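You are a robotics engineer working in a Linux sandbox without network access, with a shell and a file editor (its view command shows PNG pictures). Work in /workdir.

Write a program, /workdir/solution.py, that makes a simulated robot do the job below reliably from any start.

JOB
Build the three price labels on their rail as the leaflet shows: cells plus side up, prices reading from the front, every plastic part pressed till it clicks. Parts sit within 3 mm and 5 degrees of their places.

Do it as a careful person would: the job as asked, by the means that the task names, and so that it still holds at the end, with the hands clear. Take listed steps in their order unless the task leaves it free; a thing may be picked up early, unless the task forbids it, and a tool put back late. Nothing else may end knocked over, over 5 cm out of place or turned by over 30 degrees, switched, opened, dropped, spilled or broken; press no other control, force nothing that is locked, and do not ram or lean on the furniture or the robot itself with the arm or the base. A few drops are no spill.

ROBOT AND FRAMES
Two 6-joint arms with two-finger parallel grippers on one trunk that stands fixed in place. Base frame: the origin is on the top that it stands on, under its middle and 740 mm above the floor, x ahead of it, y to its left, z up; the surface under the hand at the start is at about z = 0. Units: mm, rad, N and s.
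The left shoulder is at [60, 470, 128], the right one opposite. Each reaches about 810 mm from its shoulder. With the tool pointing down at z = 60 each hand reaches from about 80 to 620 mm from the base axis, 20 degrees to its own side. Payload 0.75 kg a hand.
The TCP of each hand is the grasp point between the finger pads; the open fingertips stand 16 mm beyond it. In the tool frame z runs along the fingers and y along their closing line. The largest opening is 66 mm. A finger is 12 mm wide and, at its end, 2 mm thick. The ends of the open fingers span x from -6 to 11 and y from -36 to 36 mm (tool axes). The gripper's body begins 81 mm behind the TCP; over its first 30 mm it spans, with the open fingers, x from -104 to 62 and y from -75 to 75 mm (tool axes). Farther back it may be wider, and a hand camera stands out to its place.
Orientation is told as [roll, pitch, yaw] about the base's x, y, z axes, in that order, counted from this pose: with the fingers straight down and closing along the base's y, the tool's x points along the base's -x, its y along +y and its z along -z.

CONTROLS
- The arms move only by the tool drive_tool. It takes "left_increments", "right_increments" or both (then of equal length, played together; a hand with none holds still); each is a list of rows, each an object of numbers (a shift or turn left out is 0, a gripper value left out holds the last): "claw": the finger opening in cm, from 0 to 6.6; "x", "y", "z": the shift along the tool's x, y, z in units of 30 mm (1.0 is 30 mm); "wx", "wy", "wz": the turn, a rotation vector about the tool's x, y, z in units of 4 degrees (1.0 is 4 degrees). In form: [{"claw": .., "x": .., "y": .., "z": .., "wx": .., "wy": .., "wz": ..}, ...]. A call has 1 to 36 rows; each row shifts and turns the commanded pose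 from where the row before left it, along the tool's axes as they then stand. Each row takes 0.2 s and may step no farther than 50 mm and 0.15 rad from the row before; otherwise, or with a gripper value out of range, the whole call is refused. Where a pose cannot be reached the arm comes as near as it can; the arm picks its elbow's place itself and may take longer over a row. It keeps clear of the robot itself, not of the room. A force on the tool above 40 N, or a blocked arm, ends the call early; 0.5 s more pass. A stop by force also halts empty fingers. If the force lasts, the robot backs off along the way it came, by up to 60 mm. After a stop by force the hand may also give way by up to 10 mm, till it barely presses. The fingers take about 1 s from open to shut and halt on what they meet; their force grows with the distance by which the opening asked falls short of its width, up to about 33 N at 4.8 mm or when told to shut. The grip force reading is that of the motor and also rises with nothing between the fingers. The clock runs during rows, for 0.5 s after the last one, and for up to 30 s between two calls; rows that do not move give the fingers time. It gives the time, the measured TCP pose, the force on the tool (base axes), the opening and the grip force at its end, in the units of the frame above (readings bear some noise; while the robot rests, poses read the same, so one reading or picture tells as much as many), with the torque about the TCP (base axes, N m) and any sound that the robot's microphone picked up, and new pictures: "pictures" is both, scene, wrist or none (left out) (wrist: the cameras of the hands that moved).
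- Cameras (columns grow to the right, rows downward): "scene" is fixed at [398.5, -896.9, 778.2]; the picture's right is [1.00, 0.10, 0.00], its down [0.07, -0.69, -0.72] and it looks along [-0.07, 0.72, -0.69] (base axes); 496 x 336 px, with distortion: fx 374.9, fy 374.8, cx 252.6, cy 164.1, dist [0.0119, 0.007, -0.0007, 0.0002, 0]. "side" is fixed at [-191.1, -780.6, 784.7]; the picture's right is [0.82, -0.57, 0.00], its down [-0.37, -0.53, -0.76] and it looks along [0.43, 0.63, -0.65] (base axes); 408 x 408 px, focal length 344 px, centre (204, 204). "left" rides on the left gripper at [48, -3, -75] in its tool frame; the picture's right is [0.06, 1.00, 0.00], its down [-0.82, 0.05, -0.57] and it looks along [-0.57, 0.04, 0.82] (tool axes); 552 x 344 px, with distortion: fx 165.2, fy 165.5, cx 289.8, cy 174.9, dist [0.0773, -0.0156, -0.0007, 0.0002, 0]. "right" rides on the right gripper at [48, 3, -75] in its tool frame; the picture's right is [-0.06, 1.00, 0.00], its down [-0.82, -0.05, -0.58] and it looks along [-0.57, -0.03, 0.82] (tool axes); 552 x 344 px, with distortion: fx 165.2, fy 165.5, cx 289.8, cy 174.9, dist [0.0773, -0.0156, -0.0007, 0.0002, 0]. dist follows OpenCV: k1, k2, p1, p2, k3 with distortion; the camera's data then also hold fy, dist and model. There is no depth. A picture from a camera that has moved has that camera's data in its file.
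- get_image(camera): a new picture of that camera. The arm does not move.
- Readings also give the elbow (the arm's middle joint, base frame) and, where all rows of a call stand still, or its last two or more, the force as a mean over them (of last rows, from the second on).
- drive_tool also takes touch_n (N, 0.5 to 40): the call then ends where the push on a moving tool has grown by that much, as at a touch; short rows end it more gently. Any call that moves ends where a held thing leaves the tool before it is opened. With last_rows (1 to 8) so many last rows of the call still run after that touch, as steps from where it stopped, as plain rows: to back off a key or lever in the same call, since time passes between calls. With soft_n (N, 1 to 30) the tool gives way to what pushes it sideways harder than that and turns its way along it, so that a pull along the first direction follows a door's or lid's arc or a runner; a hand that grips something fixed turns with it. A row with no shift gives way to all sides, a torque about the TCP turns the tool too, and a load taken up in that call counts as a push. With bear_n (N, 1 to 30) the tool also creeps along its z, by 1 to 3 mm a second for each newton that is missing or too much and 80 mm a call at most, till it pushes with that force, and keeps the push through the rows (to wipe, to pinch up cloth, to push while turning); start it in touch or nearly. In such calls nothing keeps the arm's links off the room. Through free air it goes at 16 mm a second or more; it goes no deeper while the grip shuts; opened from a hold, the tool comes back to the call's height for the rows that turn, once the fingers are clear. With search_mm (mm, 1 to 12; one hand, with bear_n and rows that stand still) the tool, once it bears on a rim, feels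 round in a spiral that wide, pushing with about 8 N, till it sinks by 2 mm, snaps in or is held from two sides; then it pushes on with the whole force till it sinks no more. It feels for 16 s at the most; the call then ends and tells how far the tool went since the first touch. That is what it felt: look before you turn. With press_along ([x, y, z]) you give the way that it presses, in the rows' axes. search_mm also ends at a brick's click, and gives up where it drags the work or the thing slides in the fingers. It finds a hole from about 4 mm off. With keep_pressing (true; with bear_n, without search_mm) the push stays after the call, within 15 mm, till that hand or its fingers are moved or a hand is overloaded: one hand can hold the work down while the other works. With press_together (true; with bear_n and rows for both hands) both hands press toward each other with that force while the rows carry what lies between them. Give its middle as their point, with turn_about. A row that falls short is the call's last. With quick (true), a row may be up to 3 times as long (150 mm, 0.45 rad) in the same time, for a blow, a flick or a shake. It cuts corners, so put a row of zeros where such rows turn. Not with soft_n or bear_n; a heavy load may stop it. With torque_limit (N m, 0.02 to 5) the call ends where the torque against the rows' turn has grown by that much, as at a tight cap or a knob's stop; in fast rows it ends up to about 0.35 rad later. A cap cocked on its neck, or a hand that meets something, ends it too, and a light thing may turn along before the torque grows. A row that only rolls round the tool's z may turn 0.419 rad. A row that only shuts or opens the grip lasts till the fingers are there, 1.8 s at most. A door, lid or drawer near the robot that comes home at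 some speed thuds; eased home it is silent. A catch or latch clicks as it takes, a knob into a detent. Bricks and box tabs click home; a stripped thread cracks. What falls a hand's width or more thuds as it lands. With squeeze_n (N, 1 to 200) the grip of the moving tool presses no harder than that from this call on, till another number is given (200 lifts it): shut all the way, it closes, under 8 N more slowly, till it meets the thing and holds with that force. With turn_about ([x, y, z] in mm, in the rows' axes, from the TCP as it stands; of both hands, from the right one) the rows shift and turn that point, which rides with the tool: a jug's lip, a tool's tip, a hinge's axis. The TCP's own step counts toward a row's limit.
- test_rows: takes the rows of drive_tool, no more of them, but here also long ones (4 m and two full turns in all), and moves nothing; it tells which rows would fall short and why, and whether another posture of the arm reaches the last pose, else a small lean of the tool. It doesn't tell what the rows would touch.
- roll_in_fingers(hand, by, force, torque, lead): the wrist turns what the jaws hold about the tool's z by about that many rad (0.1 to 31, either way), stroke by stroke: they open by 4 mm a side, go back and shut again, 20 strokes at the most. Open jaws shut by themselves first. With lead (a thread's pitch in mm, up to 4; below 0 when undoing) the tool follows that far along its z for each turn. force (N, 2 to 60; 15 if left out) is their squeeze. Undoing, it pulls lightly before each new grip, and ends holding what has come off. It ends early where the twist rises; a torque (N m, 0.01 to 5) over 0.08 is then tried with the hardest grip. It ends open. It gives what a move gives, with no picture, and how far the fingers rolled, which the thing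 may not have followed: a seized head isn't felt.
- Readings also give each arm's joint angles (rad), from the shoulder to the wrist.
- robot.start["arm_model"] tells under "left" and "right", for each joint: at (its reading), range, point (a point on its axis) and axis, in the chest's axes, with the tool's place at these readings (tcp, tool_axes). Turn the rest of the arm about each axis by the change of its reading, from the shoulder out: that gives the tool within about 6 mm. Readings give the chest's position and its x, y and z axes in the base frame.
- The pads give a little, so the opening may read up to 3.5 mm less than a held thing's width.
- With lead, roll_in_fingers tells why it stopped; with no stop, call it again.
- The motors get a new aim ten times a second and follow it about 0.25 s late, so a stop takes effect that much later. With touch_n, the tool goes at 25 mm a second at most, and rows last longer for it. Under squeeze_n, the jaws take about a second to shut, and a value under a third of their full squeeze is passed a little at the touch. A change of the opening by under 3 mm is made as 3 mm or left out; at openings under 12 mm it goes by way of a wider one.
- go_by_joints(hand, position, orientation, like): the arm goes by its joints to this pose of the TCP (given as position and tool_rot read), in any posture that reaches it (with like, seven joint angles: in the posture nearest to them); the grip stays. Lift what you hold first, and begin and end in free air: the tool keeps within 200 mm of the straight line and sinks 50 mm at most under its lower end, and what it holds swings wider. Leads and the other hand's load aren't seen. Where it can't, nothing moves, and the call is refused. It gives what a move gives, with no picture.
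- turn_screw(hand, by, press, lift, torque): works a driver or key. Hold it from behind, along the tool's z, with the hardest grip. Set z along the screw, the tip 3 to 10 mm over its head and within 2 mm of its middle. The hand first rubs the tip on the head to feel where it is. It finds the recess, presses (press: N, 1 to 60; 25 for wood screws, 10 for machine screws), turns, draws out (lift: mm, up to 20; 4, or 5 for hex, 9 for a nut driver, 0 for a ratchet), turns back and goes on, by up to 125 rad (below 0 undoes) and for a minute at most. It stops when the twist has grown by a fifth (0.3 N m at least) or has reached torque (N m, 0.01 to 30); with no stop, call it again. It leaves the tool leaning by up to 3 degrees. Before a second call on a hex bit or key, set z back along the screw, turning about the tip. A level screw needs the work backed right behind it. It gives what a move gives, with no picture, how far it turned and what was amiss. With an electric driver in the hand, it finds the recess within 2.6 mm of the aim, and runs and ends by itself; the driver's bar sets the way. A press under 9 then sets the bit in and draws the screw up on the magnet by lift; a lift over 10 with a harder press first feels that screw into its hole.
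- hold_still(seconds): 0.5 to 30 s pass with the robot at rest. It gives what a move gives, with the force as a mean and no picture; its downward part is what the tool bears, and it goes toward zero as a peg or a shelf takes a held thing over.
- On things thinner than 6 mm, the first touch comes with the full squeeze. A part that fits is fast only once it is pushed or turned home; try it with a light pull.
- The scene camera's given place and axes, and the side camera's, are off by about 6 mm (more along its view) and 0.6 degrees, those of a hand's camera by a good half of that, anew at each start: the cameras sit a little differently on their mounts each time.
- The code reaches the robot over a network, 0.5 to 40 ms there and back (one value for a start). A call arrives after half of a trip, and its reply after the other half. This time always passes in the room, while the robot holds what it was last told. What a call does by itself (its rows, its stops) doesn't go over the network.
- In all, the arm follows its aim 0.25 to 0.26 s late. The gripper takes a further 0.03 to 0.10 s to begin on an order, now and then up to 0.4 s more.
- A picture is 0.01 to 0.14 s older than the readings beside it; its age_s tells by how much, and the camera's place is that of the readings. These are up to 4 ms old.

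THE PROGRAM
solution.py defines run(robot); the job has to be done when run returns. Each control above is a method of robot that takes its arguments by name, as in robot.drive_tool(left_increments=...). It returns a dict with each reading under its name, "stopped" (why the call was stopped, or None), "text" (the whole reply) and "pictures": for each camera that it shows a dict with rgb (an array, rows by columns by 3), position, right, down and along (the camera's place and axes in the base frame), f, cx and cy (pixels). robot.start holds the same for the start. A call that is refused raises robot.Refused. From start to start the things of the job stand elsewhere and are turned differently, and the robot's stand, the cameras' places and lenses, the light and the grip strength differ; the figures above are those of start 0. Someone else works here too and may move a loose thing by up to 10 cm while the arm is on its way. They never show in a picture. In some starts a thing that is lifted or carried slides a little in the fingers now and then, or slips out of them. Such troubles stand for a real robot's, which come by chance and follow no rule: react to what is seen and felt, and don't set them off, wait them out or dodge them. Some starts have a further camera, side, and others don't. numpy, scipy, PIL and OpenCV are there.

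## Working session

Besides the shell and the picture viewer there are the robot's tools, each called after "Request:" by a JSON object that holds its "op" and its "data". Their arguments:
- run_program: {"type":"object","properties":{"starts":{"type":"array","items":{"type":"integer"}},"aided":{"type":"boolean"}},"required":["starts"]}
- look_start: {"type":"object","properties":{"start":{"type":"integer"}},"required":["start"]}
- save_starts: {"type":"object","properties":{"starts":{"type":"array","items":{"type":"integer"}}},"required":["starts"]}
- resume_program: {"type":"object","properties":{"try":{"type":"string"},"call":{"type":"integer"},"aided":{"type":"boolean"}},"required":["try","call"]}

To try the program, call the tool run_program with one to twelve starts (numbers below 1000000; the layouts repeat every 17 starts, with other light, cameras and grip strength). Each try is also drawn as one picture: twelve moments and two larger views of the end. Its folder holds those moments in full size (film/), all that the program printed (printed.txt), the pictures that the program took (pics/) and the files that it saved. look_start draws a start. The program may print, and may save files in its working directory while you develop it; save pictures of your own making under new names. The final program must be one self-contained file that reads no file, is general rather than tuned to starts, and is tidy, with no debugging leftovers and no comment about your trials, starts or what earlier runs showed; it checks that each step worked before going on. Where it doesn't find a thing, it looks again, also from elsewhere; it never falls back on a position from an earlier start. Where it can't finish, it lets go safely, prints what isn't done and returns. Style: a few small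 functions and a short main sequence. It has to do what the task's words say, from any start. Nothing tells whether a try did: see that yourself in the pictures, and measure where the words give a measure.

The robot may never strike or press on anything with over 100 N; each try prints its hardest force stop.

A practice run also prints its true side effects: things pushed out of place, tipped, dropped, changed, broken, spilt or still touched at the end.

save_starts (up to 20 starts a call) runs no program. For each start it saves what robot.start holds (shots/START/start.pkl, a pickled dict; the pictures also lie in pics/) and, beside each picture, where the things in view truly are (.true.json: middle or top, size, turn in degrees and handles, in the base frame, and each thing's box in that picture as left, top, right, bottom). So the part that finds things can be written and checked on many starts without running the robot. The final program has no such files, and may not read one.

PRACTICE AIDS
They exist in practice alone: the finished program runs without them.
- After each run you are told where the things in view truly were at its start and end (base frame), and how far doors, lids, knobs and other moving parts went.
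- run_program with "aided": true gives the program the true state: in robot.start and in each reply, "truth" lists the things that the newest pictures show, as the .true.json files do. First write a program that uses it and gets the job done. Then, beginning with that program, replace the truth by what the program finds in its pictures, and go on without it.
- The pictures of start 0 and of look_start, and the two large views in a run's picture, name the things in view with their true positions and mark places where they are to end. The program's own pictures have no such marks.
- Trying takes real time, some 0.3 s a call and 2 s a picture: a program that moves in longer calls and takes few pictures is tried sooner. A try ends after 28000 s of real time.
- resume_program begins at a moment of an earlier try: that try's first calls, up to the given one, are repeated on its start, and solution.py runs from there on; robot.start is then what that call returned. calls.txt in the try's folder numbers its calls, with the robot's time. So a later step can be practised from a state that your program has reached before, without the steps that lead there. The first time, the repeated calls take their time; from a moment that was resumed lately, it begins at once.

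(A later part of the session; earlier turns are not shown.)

```bash
cd /workdir; grep  'SURVEY\|sight\|cell' runs/029_start3/out.txt | cut -c1-330 | sed -n '1p;8,30p'; grep -B4 -A12 'not held' runs/029_start1/out.txt | cut -c1-140;  grep 'SURVEY' runs/029_start1/out.txt
```

```text
SURVEY {'blue back': [[94.0, 325.0, -1.0]], 'pink back': [[105.0, 79.0, -1.0]], 'orange back': [[-123.0, 359.0, 0.0]], 'blue display': [[135.0, -153.0, -1.0]], 'pink display': [[-210.0, -242.0, -1.0]], 'orange display': [[40.0, -382.0, 1.0]], 'end cap': [[138.0, 173.0, 1.0], [157.0, -317.0, 0.0]], 'cell': [[-112.0, 90.0, 16.0], 
  #220 sight r 1 [ 2.51 -0.56  2.35  0.21 -0.2  -0.05]  w66.0  norail 0.72/43
  #222 sight r 1 [ 1.    3.62 -4.55  0.05  0.14  0.52]  w66.0  norail 0.64/23
  plan cell left [3.14 0.  ] seat 0.2
  #276 sight l 3 [ 0.03 -1.72  0.96  0.04 -0.   -0.  ]  w66.0  rail [-0.11 -0.3   0.18  0.03 -0.08 -0.1 ] 0.85/790
  #278 sight l 2 [ -0.46 -55.3   -0.26   0.     0.     0.  ]  w66.0  rail [-0.28 -0.21 -0.06 -0.01 -0.09 -0.07] 0.86/674
cell: it is not as it was last seen
  plan cell left [3.14 0.  ] seat 0.3
  #284 sight l 4 [ 0.11 -0.87  0.16  0.    0.    0.  ]  w66.0  rail [-0.22  0.36 -0.05  0.06 -0.11 -0.04] 0.85/668
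  #286 sight l 2 [ -0.53 -55.44  -0.13   0.     0.     0.  ]  w66.0  rail [-0.06  0.02  0.48  0.05 -0.17  0.1 ] 0.87/563
cell: it is not as it was last seen
  plan cell left [3.14 0.  ] seat 0.2
  #292 sight l 3 [-0.07  0.72 -0.14  0.    0.    0.  ]  w66.0  rail [-0.01  0.06 -0.17  0.07 -0.07 -0.06] 0.86/833
  #294 sight l 2 [ -0.41 -55.19  -0.4    0.     0.     0.  ]  w66.0  rail [ 0.02 -0.2   0.02 -0.02  0.   -0.  ] 0.86/693
cell: it is not as it was last seen
  plan cell left [3.14 0.  ] seat 0.3
  #300 sight l 4 [-0.02 -0.91  0.39  0.    0.    0.  ]  w66.0  rail [-0.45  0.26 -0.04  0.03 -0.09 -0.05] 0.86/676
  #302 sight l 2 [ -0.51 -55.1   -0.01   0.     0.     0.  ]  w66.0  rail [ 0.66  0.05  0.41  0.08 -0.3   0.09] 0.87/564
cell: it is not as it was last seen
  plan cell left [3.14 0.  ] seat 0.2
  #308 sight l 3 [-0.12  0.72 -0.24  0.    0.    0.  ]  w66.0  rail [ 0.01 -0.1  -0.16  0.01  0.   -0.04] 0.86/845
  #310 sight l 2 [ -0.45 -55.28  -0.7    0.     0.     0.  ]  w66.0  rail [ 0.08  0.21 -0.01  0.04 -0.02  0.05] 0.83/680
cell: it is not as it was last seen
  plan cell left [3.14 0.  ] seat 0.3
  plan end cap left [0. 0.] seat 4.5
  #706 sight l 1 [-0.73 -1.24 -1.42 -1.51  0.12 -0.43]  w65.9  rail [ 0.37  0.74  1.06 -0.09 -0.29 -0.05] 0.88/774
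  #708 sight l 1 [-1.29 -8.14 16.69  1.86 -0.38  0.45]  w65.9  rail [-0.04 -0.12  0.42  0.05  0.24  0.05] 0.92/798
  #716 hold l 1 [-0.04 -2.85 -0.05 15.56 -0.04 -0.08] 0.67/37 w0.0  rail [ 0.45 -0.28 -0.9   0.23 -0.21 -0.01] 0.89/133
end cap: it is not held well
  plan end cap left [0. 0.] seat 4.5
  #726 sight l 1 [ -4.01  -6.73  -2.    -1.64   1.08 -16.33]  w65.9  rail [ 0.4  -0.78  0.38  0.06 -0.6   0.  ] 0.95/250
end cap: it is not as it was last seen
  plan end cap left [3.14 0.  ] seat 4.5
  #733 sight l 1 [ 0.18  0.28  1.31  3.51 -0.93  0.25]  w65.9  rail [ 0.16  0.47  0.94 -0.14 -0.36 -0.09] 0.89/780
  #735 sight l 1 [-0.23 -0.06 -0.07 -2.4   0.28 -1.29]  w65.9  rail [0.17 0.01 0.6  0.03 0.21 0.03] 0.92/809
  #747 hold l 1 [ 0.01  0.34  0.01 -1.85  0.07  0.08] 0.97/56 w29.1  rail [ 0.11 -0.31 -0.32 -0.06 -0.18  0.13] 0.89/514
  #751 hold l 1 [-0.01 -0.12  0.   -0.47  0.04  0.05] 0.95/55 w29.1  rail [-0.3   0.18  0.5   0.02 -0.23 -0.07] 0.89/746
  #755 hold l 1 [0.07 0.19 0.   0.34 0.01 0.03] 0.97/57 w29.1  rail [ 0.71  0.07  0.23 -0.07 -0.07  0.13] 0.97/730
  lowered 2.6 [-0.18  0.31  2.6   0.6   0.42 -0.04] [-0.3, 1.5, 2.2]
   #770 drive_tool heard: snap
  pressed True [0.11 0.29 0.12 0.76 0.41 0.13] [-1.3, 1.1, 17.1]
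SURVEY {'blue back': [[105.0, 87.0, -1.0]], 'pink back': [[-74.0, 333.0, -0.0]], 'orange back': [[114.0, 321.0, -0.0]], 'blue display': [[-121.0, -259.0, -1.0]], 'pink display': [[213.0, -235.0, 0.0]], 'orange display': [[-17.0, -314.0, -0.0]], 'end cap': [[134.0, 159.0, 1.0], [-76.0, -132.0, 2.0]], 'cell': [[-131.0, 168.0, 16.0], [-130.0, 57.0, 16.0], [-132.0, 114.0, 16.0], [-132.0, 3.0, 16.0], [-132.0, -52.0, 16.0], [-129.0, -110.0, 16.0], [708.0, -31.0, -0.0]]}
```

```bash
cd /workdir; wc -l dev/src/*.py; cat dev/build.sh; cat dev/stub.py
```

```text
  125 dev/src/a_geo.py
  197 dev/src/b_see.py
  255 dev/src/c_hand.py
  188 dev/src/d_bench.py
  196 dev/src/e_job.py
  961 total
cd /workdir/dev; cat src/a_geo.py src/b_see.py src/c_hand.py src/d_bench.py src/e_job.py > core.py; echo "from rec import trace, fmt, checkpoint, truth" >> core.py
import sys,contextlib,traceback,time
sys.path.insert(0,'/workdir/dev')
from core import *
from rec import *
def go(robot,resume=None,first=0,last=14):
    R=Rec(robot); bench=restore(R,*resume)[0] if resume else None; t=time.process_time()
    with open('out.txt','w',buffering=1) as f, contextlib.redirect_stdout(f):
        try: res='left %d'%len(main(R,first,last,bench))
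        except Exception: traceback.print_exc(file=f); res='CRASH '+traceback.format_exc()[-200:]
        finally: R.save()
    print(res,'cpu %.0f'%(time.process_time()-t),[l.strip() for l in open('out.txt') if l[0].islower() and ': ' in l][:12])
```

```bash
cd /workdir; cat dev/src/a_geo.py dev/src/b_see.py
```

```text
"""Builds three price labels on their rail, with two arms and their hand cameras.

Places are 4x4 poses in the rail's frame (mm): x across the rail and away from the robot, y along
it to the left, z up from the table. A part's frame is the same, with its origin under its middle.
The tool's frame has its origin between the fingertips.
"""
from collections import namedtuple
from contextlib import suppress
from itertools import product

import cv2
import numpy as np
from numpy.linalg import inv, norm
from scipy import ndimage
from scipy.optimize import least_squares
from scipy.spatial.transform import Rotation


# ---------------------------------------------------------------- poses

def pose(p=(0, 0, 0), r=(0, 0, 0)):
    """The pose with position p and rotation vector r; both may be stacks."""
    p, r = np.broadcast_arrays(np.array(p, float), np.array(r, float))
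    T = np.zeros(p.shape[:-1] + (4, 4))
    T[..., :3, :3] = Rotation.from_rotvec(r.reshape(-1, 3).copy()).as_matrix().reshape(p.shape + (3,))
    T[..., :3, 3], T[..., 3, 3] = p, 1
    return T


def flat(x=0, y=0, z=0, yaw=0):
    return pose((x, y, z), (0, 0, yaw))


def above(T, height):
    return flat(z=height) @ T


def frame(axes, p=(0, 0, 0)):
    return pose(p, Rotation.from_matrix(np.transpose(axes)).as_rotvec())


def gap(A, B):
    """The shift and the turn from A to B, in A's axes."""
    D = inv(A) @ B
    turn = Rotation.from_matrix(D[..., :3, :3].reshape(-1, 3, 3)).as_rotvec()
    return np.concatenate([D[..., :3, 3], turn.reshape(D.shape[:-2] + (3,))], -1)


def apply(T, points):
    return points @ np.swapaxes(T[..., :3, :3], -1, -2) + T[..., None, :3, 3]


def apart(A, B):
    return norm(A[..., :2, 3] - B[..., :2, 3], axis=-1)


def lattice(*axes):
    return np.stack(np.meshgrid(*axes, indexing='ij'), -1).reshape(-1, len(axes)).astype(float)


# ---------------------------------------------------------------- shapes

Shape = namedtuple('Shape', 'points tangents boxes')
Kind = namedtuple('Kind', 'name colour shape size grip yaws turns')


def box(width, length, low, high, x=0, y=0):
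    return np.array([[x - width / 2, y - length / 2, low], [x + width / 2, y + length / 2, high]])


def line(a, b, step=3):
    a, b = np.array(a, float), np.array(b, float)
    n = max(2, int(norm(b - a) / step))
    return np.linspace(a, b, n + 2)[1:-1], np.tile((b - a) / norm(b - a), (n, 1))


def arc(radius, z, y=0, middle=0, span=2 * np.pi, n=16):
    a = middle + span * ((np.arange(n) + 0.5) / n - 0.5)
    return (np.c_[radius * np.cos(a), y + radius * np.sin(a), np.full(n, z)],
            np.c_[-np.sin(a), np.cos(a), np.zeros(n)])


def outline(b, step=3):
    corners = np.unique(lattice(*b.T), axis=0)
    return [line(p, q, step) for p, q in product(corners, corners) if (p <= q).all() and (p < q).sum() == 1]


def shape(boxes, marks=(), step=3):
    """The edges of a solid made of boxes, and those of the marks on it."""
    edges = list(marks)
    for P, T in (edge for b in boxes for edge in outline(b, step)):
        around = [P + 0.05 * d for d in lattice(*[[0] if t else [-1, 1] for t in T[0]])]
        filled = sum(np.any([((b[0] < Q) & (Q < b[1])).all(1) for b in boxes], 0) for Q in around)
        edges.append((P[filled % 2 == 1], T[filled % 2 == 1]))
    return Shape(*map(np.vstack, zip(*edges)), list(boxes))


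def assembly(parts):
    """One shape from several that are shifted but not turned."""
    return Shape(np.vstack([part.points + T[:3, 3] for T, part in parts]),
                 np.vstack([part.tangents for _, part in parts]),
                 [b + T[:3, 3] for T, part in parts for b in part.boxes])


SLOTS = {'blue': 100, 'pink': 0, 'orange': -100}
STRIP_X, BAR_TOP, POST_Y = -36.3, 21.2, 169.1
WELL_Y, BACK_CHANNEL, BACK_FLOOR, BACK_SEAT = 16.5, 6.5, 12.4, 12.9
RAIL = shape([box(79.5, 389.3, 0, 4.4, -5), box(29.5, 360, 4.4, BAR_TOP)]
             + [box(22.4, 7.9, BAR_TOP, 24.9, 0, y) for y in (-150, -50, 50, 150)]
             + [box(18.7, 10.9, BAR_TOP, 28.8, 0, y) for y in (-POST_Y, POST_Y)],
             [e for y in SLOTS.values() for e in outline(box(11, 80, 4.4, 4.4, STRIP_X, y), 4)], 4)
BACK = shape([box(49.5, 89.8, BACK_CHANNEL, BACK_FLOOR)]
             + [box(9, 89.8, 0, BACK_CHANNEL, x) for x in (-20.25, 20.25)]
             + [box(42.7, 5.8, BACK_FLOOR, 17.7, 0, y) for y in (-38.4, 38.4)],
             [arc(5.9, BACK_FLOOR + 0.3, y) for y in (-WELL_Y, WELL_Y)]
             + [arc(r, 16.1, y, a, 1.3, 7) for r, y, a in product((13.6, 15.6), (-WELL_Y, WELL_Y), (-1.57, 1.57))])
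DISPLAY = shape([box(49.4, 89.7, 0, 10.5)], outline(box(34.1, 72, 11, 11, 0.3)) + [line((9, -34, 11), (9, 34, 11))])
CAP = shape([box(29.6, 21, 0, 17)], step=2)
CELL = Shape(*arc(11.82, 5, n=48), [box(16, 16, 0, 5)])

BACKS = {c: Kind(c + ' back', c, BACK, (50, 90, BACK_FLOOR), 3, [0], [0, np.pi]) for c in SLOTS}
DISPLAYS = {c: Kind(c + ' display', c, DISPLAY, (50, 90, 11), 3, [0, np.pi], [0]) for c in SLOTS}
END_CAP = Kind('end cap', 'black', CAP, (30, 22, 17), 6, np.arange(6) * np.pi / 6, [0, np.pi])
COIN_CELL = Kind('cell', 'white', CELL, (24, 24, 5), 1.3, [0], [0])
KINDS = [*BACKS.values(), *DISPLAYS.values(), END_CAP, COIN_CELL]


# ---------------------------------------------------------------- seeing

Fit = namedtuple('Fit', 'pose share count snug info')
GREY = 0.14 + 0.08j
HUES = {'blue': (0.25, 90, 155), 'pink': (0.15, 10, 60), 'red': (0.2, -30, 10), 'orange': (0.25, -85, -35)}


def finger(opening, side):
    """The inner corners of a fingertip, and the edges that run back from them."""
    y = opening / 2 - 0.1
    return np.array([[12.9, y + 19.7, -40], [5, y + 2, 0], [5, y, 0], [-5, y, 0], [-19.4, y + 4, -40]]) * (1, side, 1)


def pixel_rays(pic):
    K = np.array([[pic['f'], 0, pic['cx']], [0, pic['fy'], pic['cy']], [0, 0, 1]])
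    h, w = pic['rgb'].shape[:2]
    xy = cv2.undistortPointsIter(lattice(range(h), range(w))[:, None, ::-1].copy(), K, np.array(pic['dist']),
                                 None, None, (3, 20, 1e-3))
    return np.dstack([xy.reshape(h, w, 2), np.ones((h, w))]).astype(np.float32)


class View:
    """A picture of a hand's camera, sorted by colour, and the place that it was taken from."""

    def __init__(self, hand, pic):
        self.hand, self.pic, self.q, self.opening = hand, pic, hand.q, hand.opening
        self.rgb = pic['rgb'].astype(np.float32)
        self.interpret()

    def interpret(self):
        self.place = self.hand.tool(self.q) @ self.hand.mount
        self.clear = cv2.erode(np.uint8(~self.fingers()), np.ones((5, 5), np.uint8)) > 0
        rgb = cv2.GaussianBlur(self.rgb, (0, 0), 0.6) + 8
        r, g, b = rgb[:150:3, ::3][self.clear[:150:3, ::3]].T
        green = (g > 70) & (r < 0.93 * g) & (r > 0.7 * g) & (b < 1.05 * g)
        if green.sum() > 100:
            self.hand.table = np.median(np.c_[r / g, g / g, b / g][green], 0) * np.median(g[green])
        tone = np.log(rgb / self.hand.table)
        tint = tone[..., 0] - tone[..., 1] + 1j * (tone[..., 2] - tone[..., 1])
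        light, vivid, hue = tone.max(2), abs(tint - GREY), np.angle(tint - GREY, deg=True)
        masks = {name: (light > -0.7) & (vivid > least) & (low < hue) & (hue < high)
                 for name, (least, low, high) in HUES.items()}
        masks.update(black=(light < -0.7) | (light < -0.1) & (vivid < 0.075), white=(light > 0.12) & (vivid < 0.13),
                     table=(abs(light) < 0.7) & (abs(tint + 0.02) < 0.1))
        self.masks = {name: mask & self.clear for name, mask in masks.items()}

    def fingers(self):
        eye, rays = self.hand.mount[:3, 3], self.hand.rays @ np.float32(self.hand.mount[:3, :3].T)
        covered = False
        for side in (-1, 1):
            back, outer, near, far, rear = finger(self.opening, side)
            knuckle = np.array([[20, side * 50, -60], [20, 0, -60]])
            edges = (back, outer), knuckle, (near, far), (far, rear)
            within = [rays @ np.float32(np.cross(a - eye, b - eye)) * side < 0 for a, b in edges]
            covered = covered | (within[0] | within[1]) & within[2] & within[3]
        return covered

    def project(self, T, points):
        P = apply(inv(self.place) @ T, points)
        x, y = (P[:, :2] / np.maximum(P[:, 2:], 1e-3)).T
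        k1, k2, p1, p2, k3 = self.pic['dist']
        r2 = np.minimum(x * x + y * y, 4.5)
        gain = 1 + r2 * (k1 + r2 * (k2 + r2 * k3))
        u, v = x * gain + 2 * p1 * x * y + p2 * (r2 + 2 * x * x), y * gain + p1 * (r2 + 2 * y * y) + 2 * p2 * x * y
        return np.c_[self.pic['f'] * u + self.pic['cx'], self.pic['fy'] * v + self.pic['cy']]

    def shows(self, mask, T, points):
        """Which of the points fall on the mask."""
        u, v = self.project(T, points).T
        inside = (u > 2) & (v > 2) & (u < mask.shape[1] - 3) & (v < mask.shape[0] - 3)
        inside[inside] = mask[np.int32(v[inside] + 0.5), np.int32(u[inside] + 0.5)]
        return inside

    def share(self, colour, T, points):
        """The share of the points in sight that have this colour."""
        return self.shows(self.masks[colour], T, points).sum() / max(1, self.shows(self.clear, T, points).sum())

    def blobs(self, colour, z):
        """The patches of a colour as rectangles at height z: pose, width and length."""
        for contour in cv2.findContours(np.uint8(self.masks[colour]), cv2.RETR_LIST, cv2.CHAIN_APPROX_NONE)[0]:
            rays = self.hand.rays[contour[:, 0, 1], contour[:, 0, 0]] @ self.place[:3, :3].T
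            if len(rays) > 14 and rays[:, 2].max() < -0.1 and cv2.contourArea(contour, True) < 0:
                xy = self.place[:2, 3] + rays[:, :2] * (z - self.place[2, 3]) / rays[:, 2:]
                centre, size, angle = cv2.minAreaRect(np.float32(xy))
                yield flat(*centre, 0, np.radians(angle + 90 * (size[0] > size[1]))), min(size), max(size)

    def in_sight(self, T, points, solids):
        seen = self.shows(self.clear, T, points)
        for place, solid in solids:
            P, eye = apply(inv(place) @ T, points), (inv(place) @ self.place)[:3, 3]
            for low, high in solid.boxes:
                t = np.sort([(low + 0.05 - P) / (eye - P + 1e-9), (high - 0.05 - P) / (eye - P + 1e-9)], 0)
                seen &= np.maximum(t[0].max(1), 0) > t[1].min(1)
        return seen

    def edges(self, at, normal, reach):
        """Offset and strength of the picture's best edge within reach of each pixel, along its normal."""
        s = np.arange(-reach - 1, reach + 1.01, 0.5)
        profile = 0
        for side in (-1, 0, 1):
            uv = np.float32((at + side * normal[:, ::-1] * (-1, 1))[:, None] + s[:, None] * normal[:, None])
            profile = profile + cv2.remap(self.rgb, uv, None, cv2.INTER_CUBIC, borderMode=cv2.BORDER_REPLICATE) / 3
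        step, fine = (norm(p[:, 2:] - p[:, :-2], axis=2) for p in (profile, np.maximum(profile, 0) ** 1.7))
        s, mid, rows = s[1:-1], step[:, 1:-1], np.arange(len(at))
        peak = (mid >= step[:, :-2]) & (mid > step[:, 2:]) & (mid > 4)
        i = 1 + (peak * np.sqrt(mid) * np.exp(-(s[1:-1] / reach) ** 2)).argmax(1)
        strength = step[rows, i] * peak.any(1)
        i = np.clip(i - 1 + np.argmax([fine[rows, i + k] for k in (-1, 0, 1)], 0), 1, len(s) - 2)
        a, b, c = (fine[rows, i + k] for k in (-1, 0, 1))
        return s[i] + np.clip((a - c) / 4 / np.minimum(a - 2 * b + c, -1e-6), -0.5, 0.5), strength

    def fit(self, model, guess, doubt, reaches=(5, 3, 2, 2), solids=(), start=None):
        """Moves a shape onto the picture's edges; doubt tells how far off the guess may be, axis by axis."""
        T, prior = guess if start is None else start, 1 / np.square(doubt)
        for reach in reaches:
            at = self.project(T, model.points)
            along = self.project(T, model.points + model.tangents * 0.1) - at
            use = self.in_sight(T, model.points, [(T, model), *solids]) & (norm(along, axis=1) > 0.015)
            if use.sum() < 10:
                return Fit(guess, 0, 0, 0, np.zeros((6, 6)))
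            P, normal = model.points[use], along[use, ::-1] * (-1, 1) / norm(along[use], axis=1)[:, None]
            offset, strength = self.edges(at[use], normal, reach)
            slope = np.transpose([((self.project(T, P + d / 100) - at[use]) * normal).sum(1) * 100 for d in np.eye(3)])
            J, miss = np.c_[slope, np.cross(P, slope)], -offset
            for _ in range(3):
                weight = np.minimum(strength / 20, 1) / (1 + (miss / max(0.3, reach / 5)) ** 2)
                info = J.T @ (J * weight[:, None])
                change = np.linalg.solve(info + np.diag(prior), J.T @ (weight * offset) - prior * gap(guess, T))
                miss = J @ change - offset
            T = T @ pose(change[:3], change[3:])
        good = (abs(miss) < 0.8) & (strength > 0)
        return Fit(T, good.mean(), good.sum(), np.mean(good / (1 + (miss / 0.3) ** 2)), info)

    def best_fit(self, model, guess, doubt, tries=6, reaches=(8, 5, 3, 2, 2), solids=()):
        jolts = np.random.default_rng(0).normal(0, 0.7, (tries, 6)) * doubt * (np.arange(tries) > 0)[:, None]
        return max((self.fit(model, guess, doubt, reaches, solids, guess @ pose(j[:3], j[3:])) for j in jolts),
                   key=lambda f: f.count * f.share)

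    def rails(self):
        """The rail, roughly, from its three colour strips."""
        strips = [[T[:2, 3] for T, width, length in self.blobs(c, 4) if 4 < width < 20 and 55 < length < 105]
                  for c in SLOTS]
        for left, middle, right in product(*strips):
            d = left - right
            if 160 < norm(d) < 240 and norm((left + right) / 2 - middle) < 12:
                yield flat(*middle, 0, np.arctan2(-d[0], d[1])) @ flat(-STRIP_X)

    def shows_plus(self, T):
        """Whether a cell's face is even, but for a dark mark with four like arms."""
        grey = self.rgb.mean(2)
        middle, arms, rim = (ndimage.map_coordinates(grey, self.project(T, arc(r, 5, n=48)[0]).T[::-1], order=1)
                             for r in (1, 4.5, 8.5))
        two, four = abs(np.fft.fft(arms / np.median(rim) / 48)[[2, 4]])
        return middle.mean() < 0.88 * np.median(rim) < 1.1 * rim.min() and two < 0.022 + four / 4

    def looks_like(self, kind, T):
        """Whether a fitted part has the colours of its kind."""
        def share(colour, xs, ys):
            return self.share(colour, T, lattice(xs, ys, kind.size[2:]))

        if kind.shape is CELL:
            return self.shows_plus(T)
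        if kind.shape is CAP:
            return share('black', (-10, 0, 10), (-7, 0, 7)) > 0.7
        along = range(-32, 33, 4)
        if share(kind.colour, (-21, 21), along) < 0.6:
            return False
        if kind.shape is BACK:
            return share(kind.colour, (-12, 12), (-33, 0, 33)) > 0.6
        return (share(kind.colour, (-12, -6, 0), along) < 0.2
                and share('red', (12, 15), along) > share('red', (-12, -15), along) + 0.15)

    def stands_alone(self, kind, T):
        """Whether a fitted part is mostly in sight, with other colours round it."""
        width, length, height = kind.size
        ring = np.vstack([P for P, _ in outline(box(width + 14, length + 14, 0, 0), 5)])
        ring = ring[self.in_sight(T, ring, [(T, kind.shape)])]
        return (self.shows(self.clear, T, kind.shape.points).mean() > 0.75
                and self.share(kind.colour, T, ring) < 0.25
                and (kind.shape is not CAP or self.share('table', T, ring) > 0.5))

    def find(self, kind, heights=(0,), tilt=0.005):
        """The parts of a kind that lie in this picture, at one of these heights."""
        width, length, height = kind.size
        for blob in zip(*[self.blobs(kind.colour, z + height * 0.7) for z in heights]):
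            fits = []
            for z, (T, across, along) in zip(heights, blob):
                if 0.75 * width < across + 5 < width + 35 and 0.6 * length < along < length + 30:
                    far = norm(T[:3, 3] - self.place[:3, 3])
                    doubt, reach = (4, 4, 2, tilt, tilt, 0.15), 2 + 600 / far
                    T = flat(*T[:2, 3]) if kind.shape is CELL else T
                    fits += [self.fit(kind.shape, T @ flat(0, 0, z, yaw), doubt, (reach, reach, 3, 2, 1.5))
                             for yaw in kind.yaws]
            fits = [f for f in fits if f.share > 0.55 and self.looks_like(kind, f.pose) and self.stands_alone(kind, f.pose)]
            yield from sorted(fits, key=lambda f: f.snug)[-1:]
```

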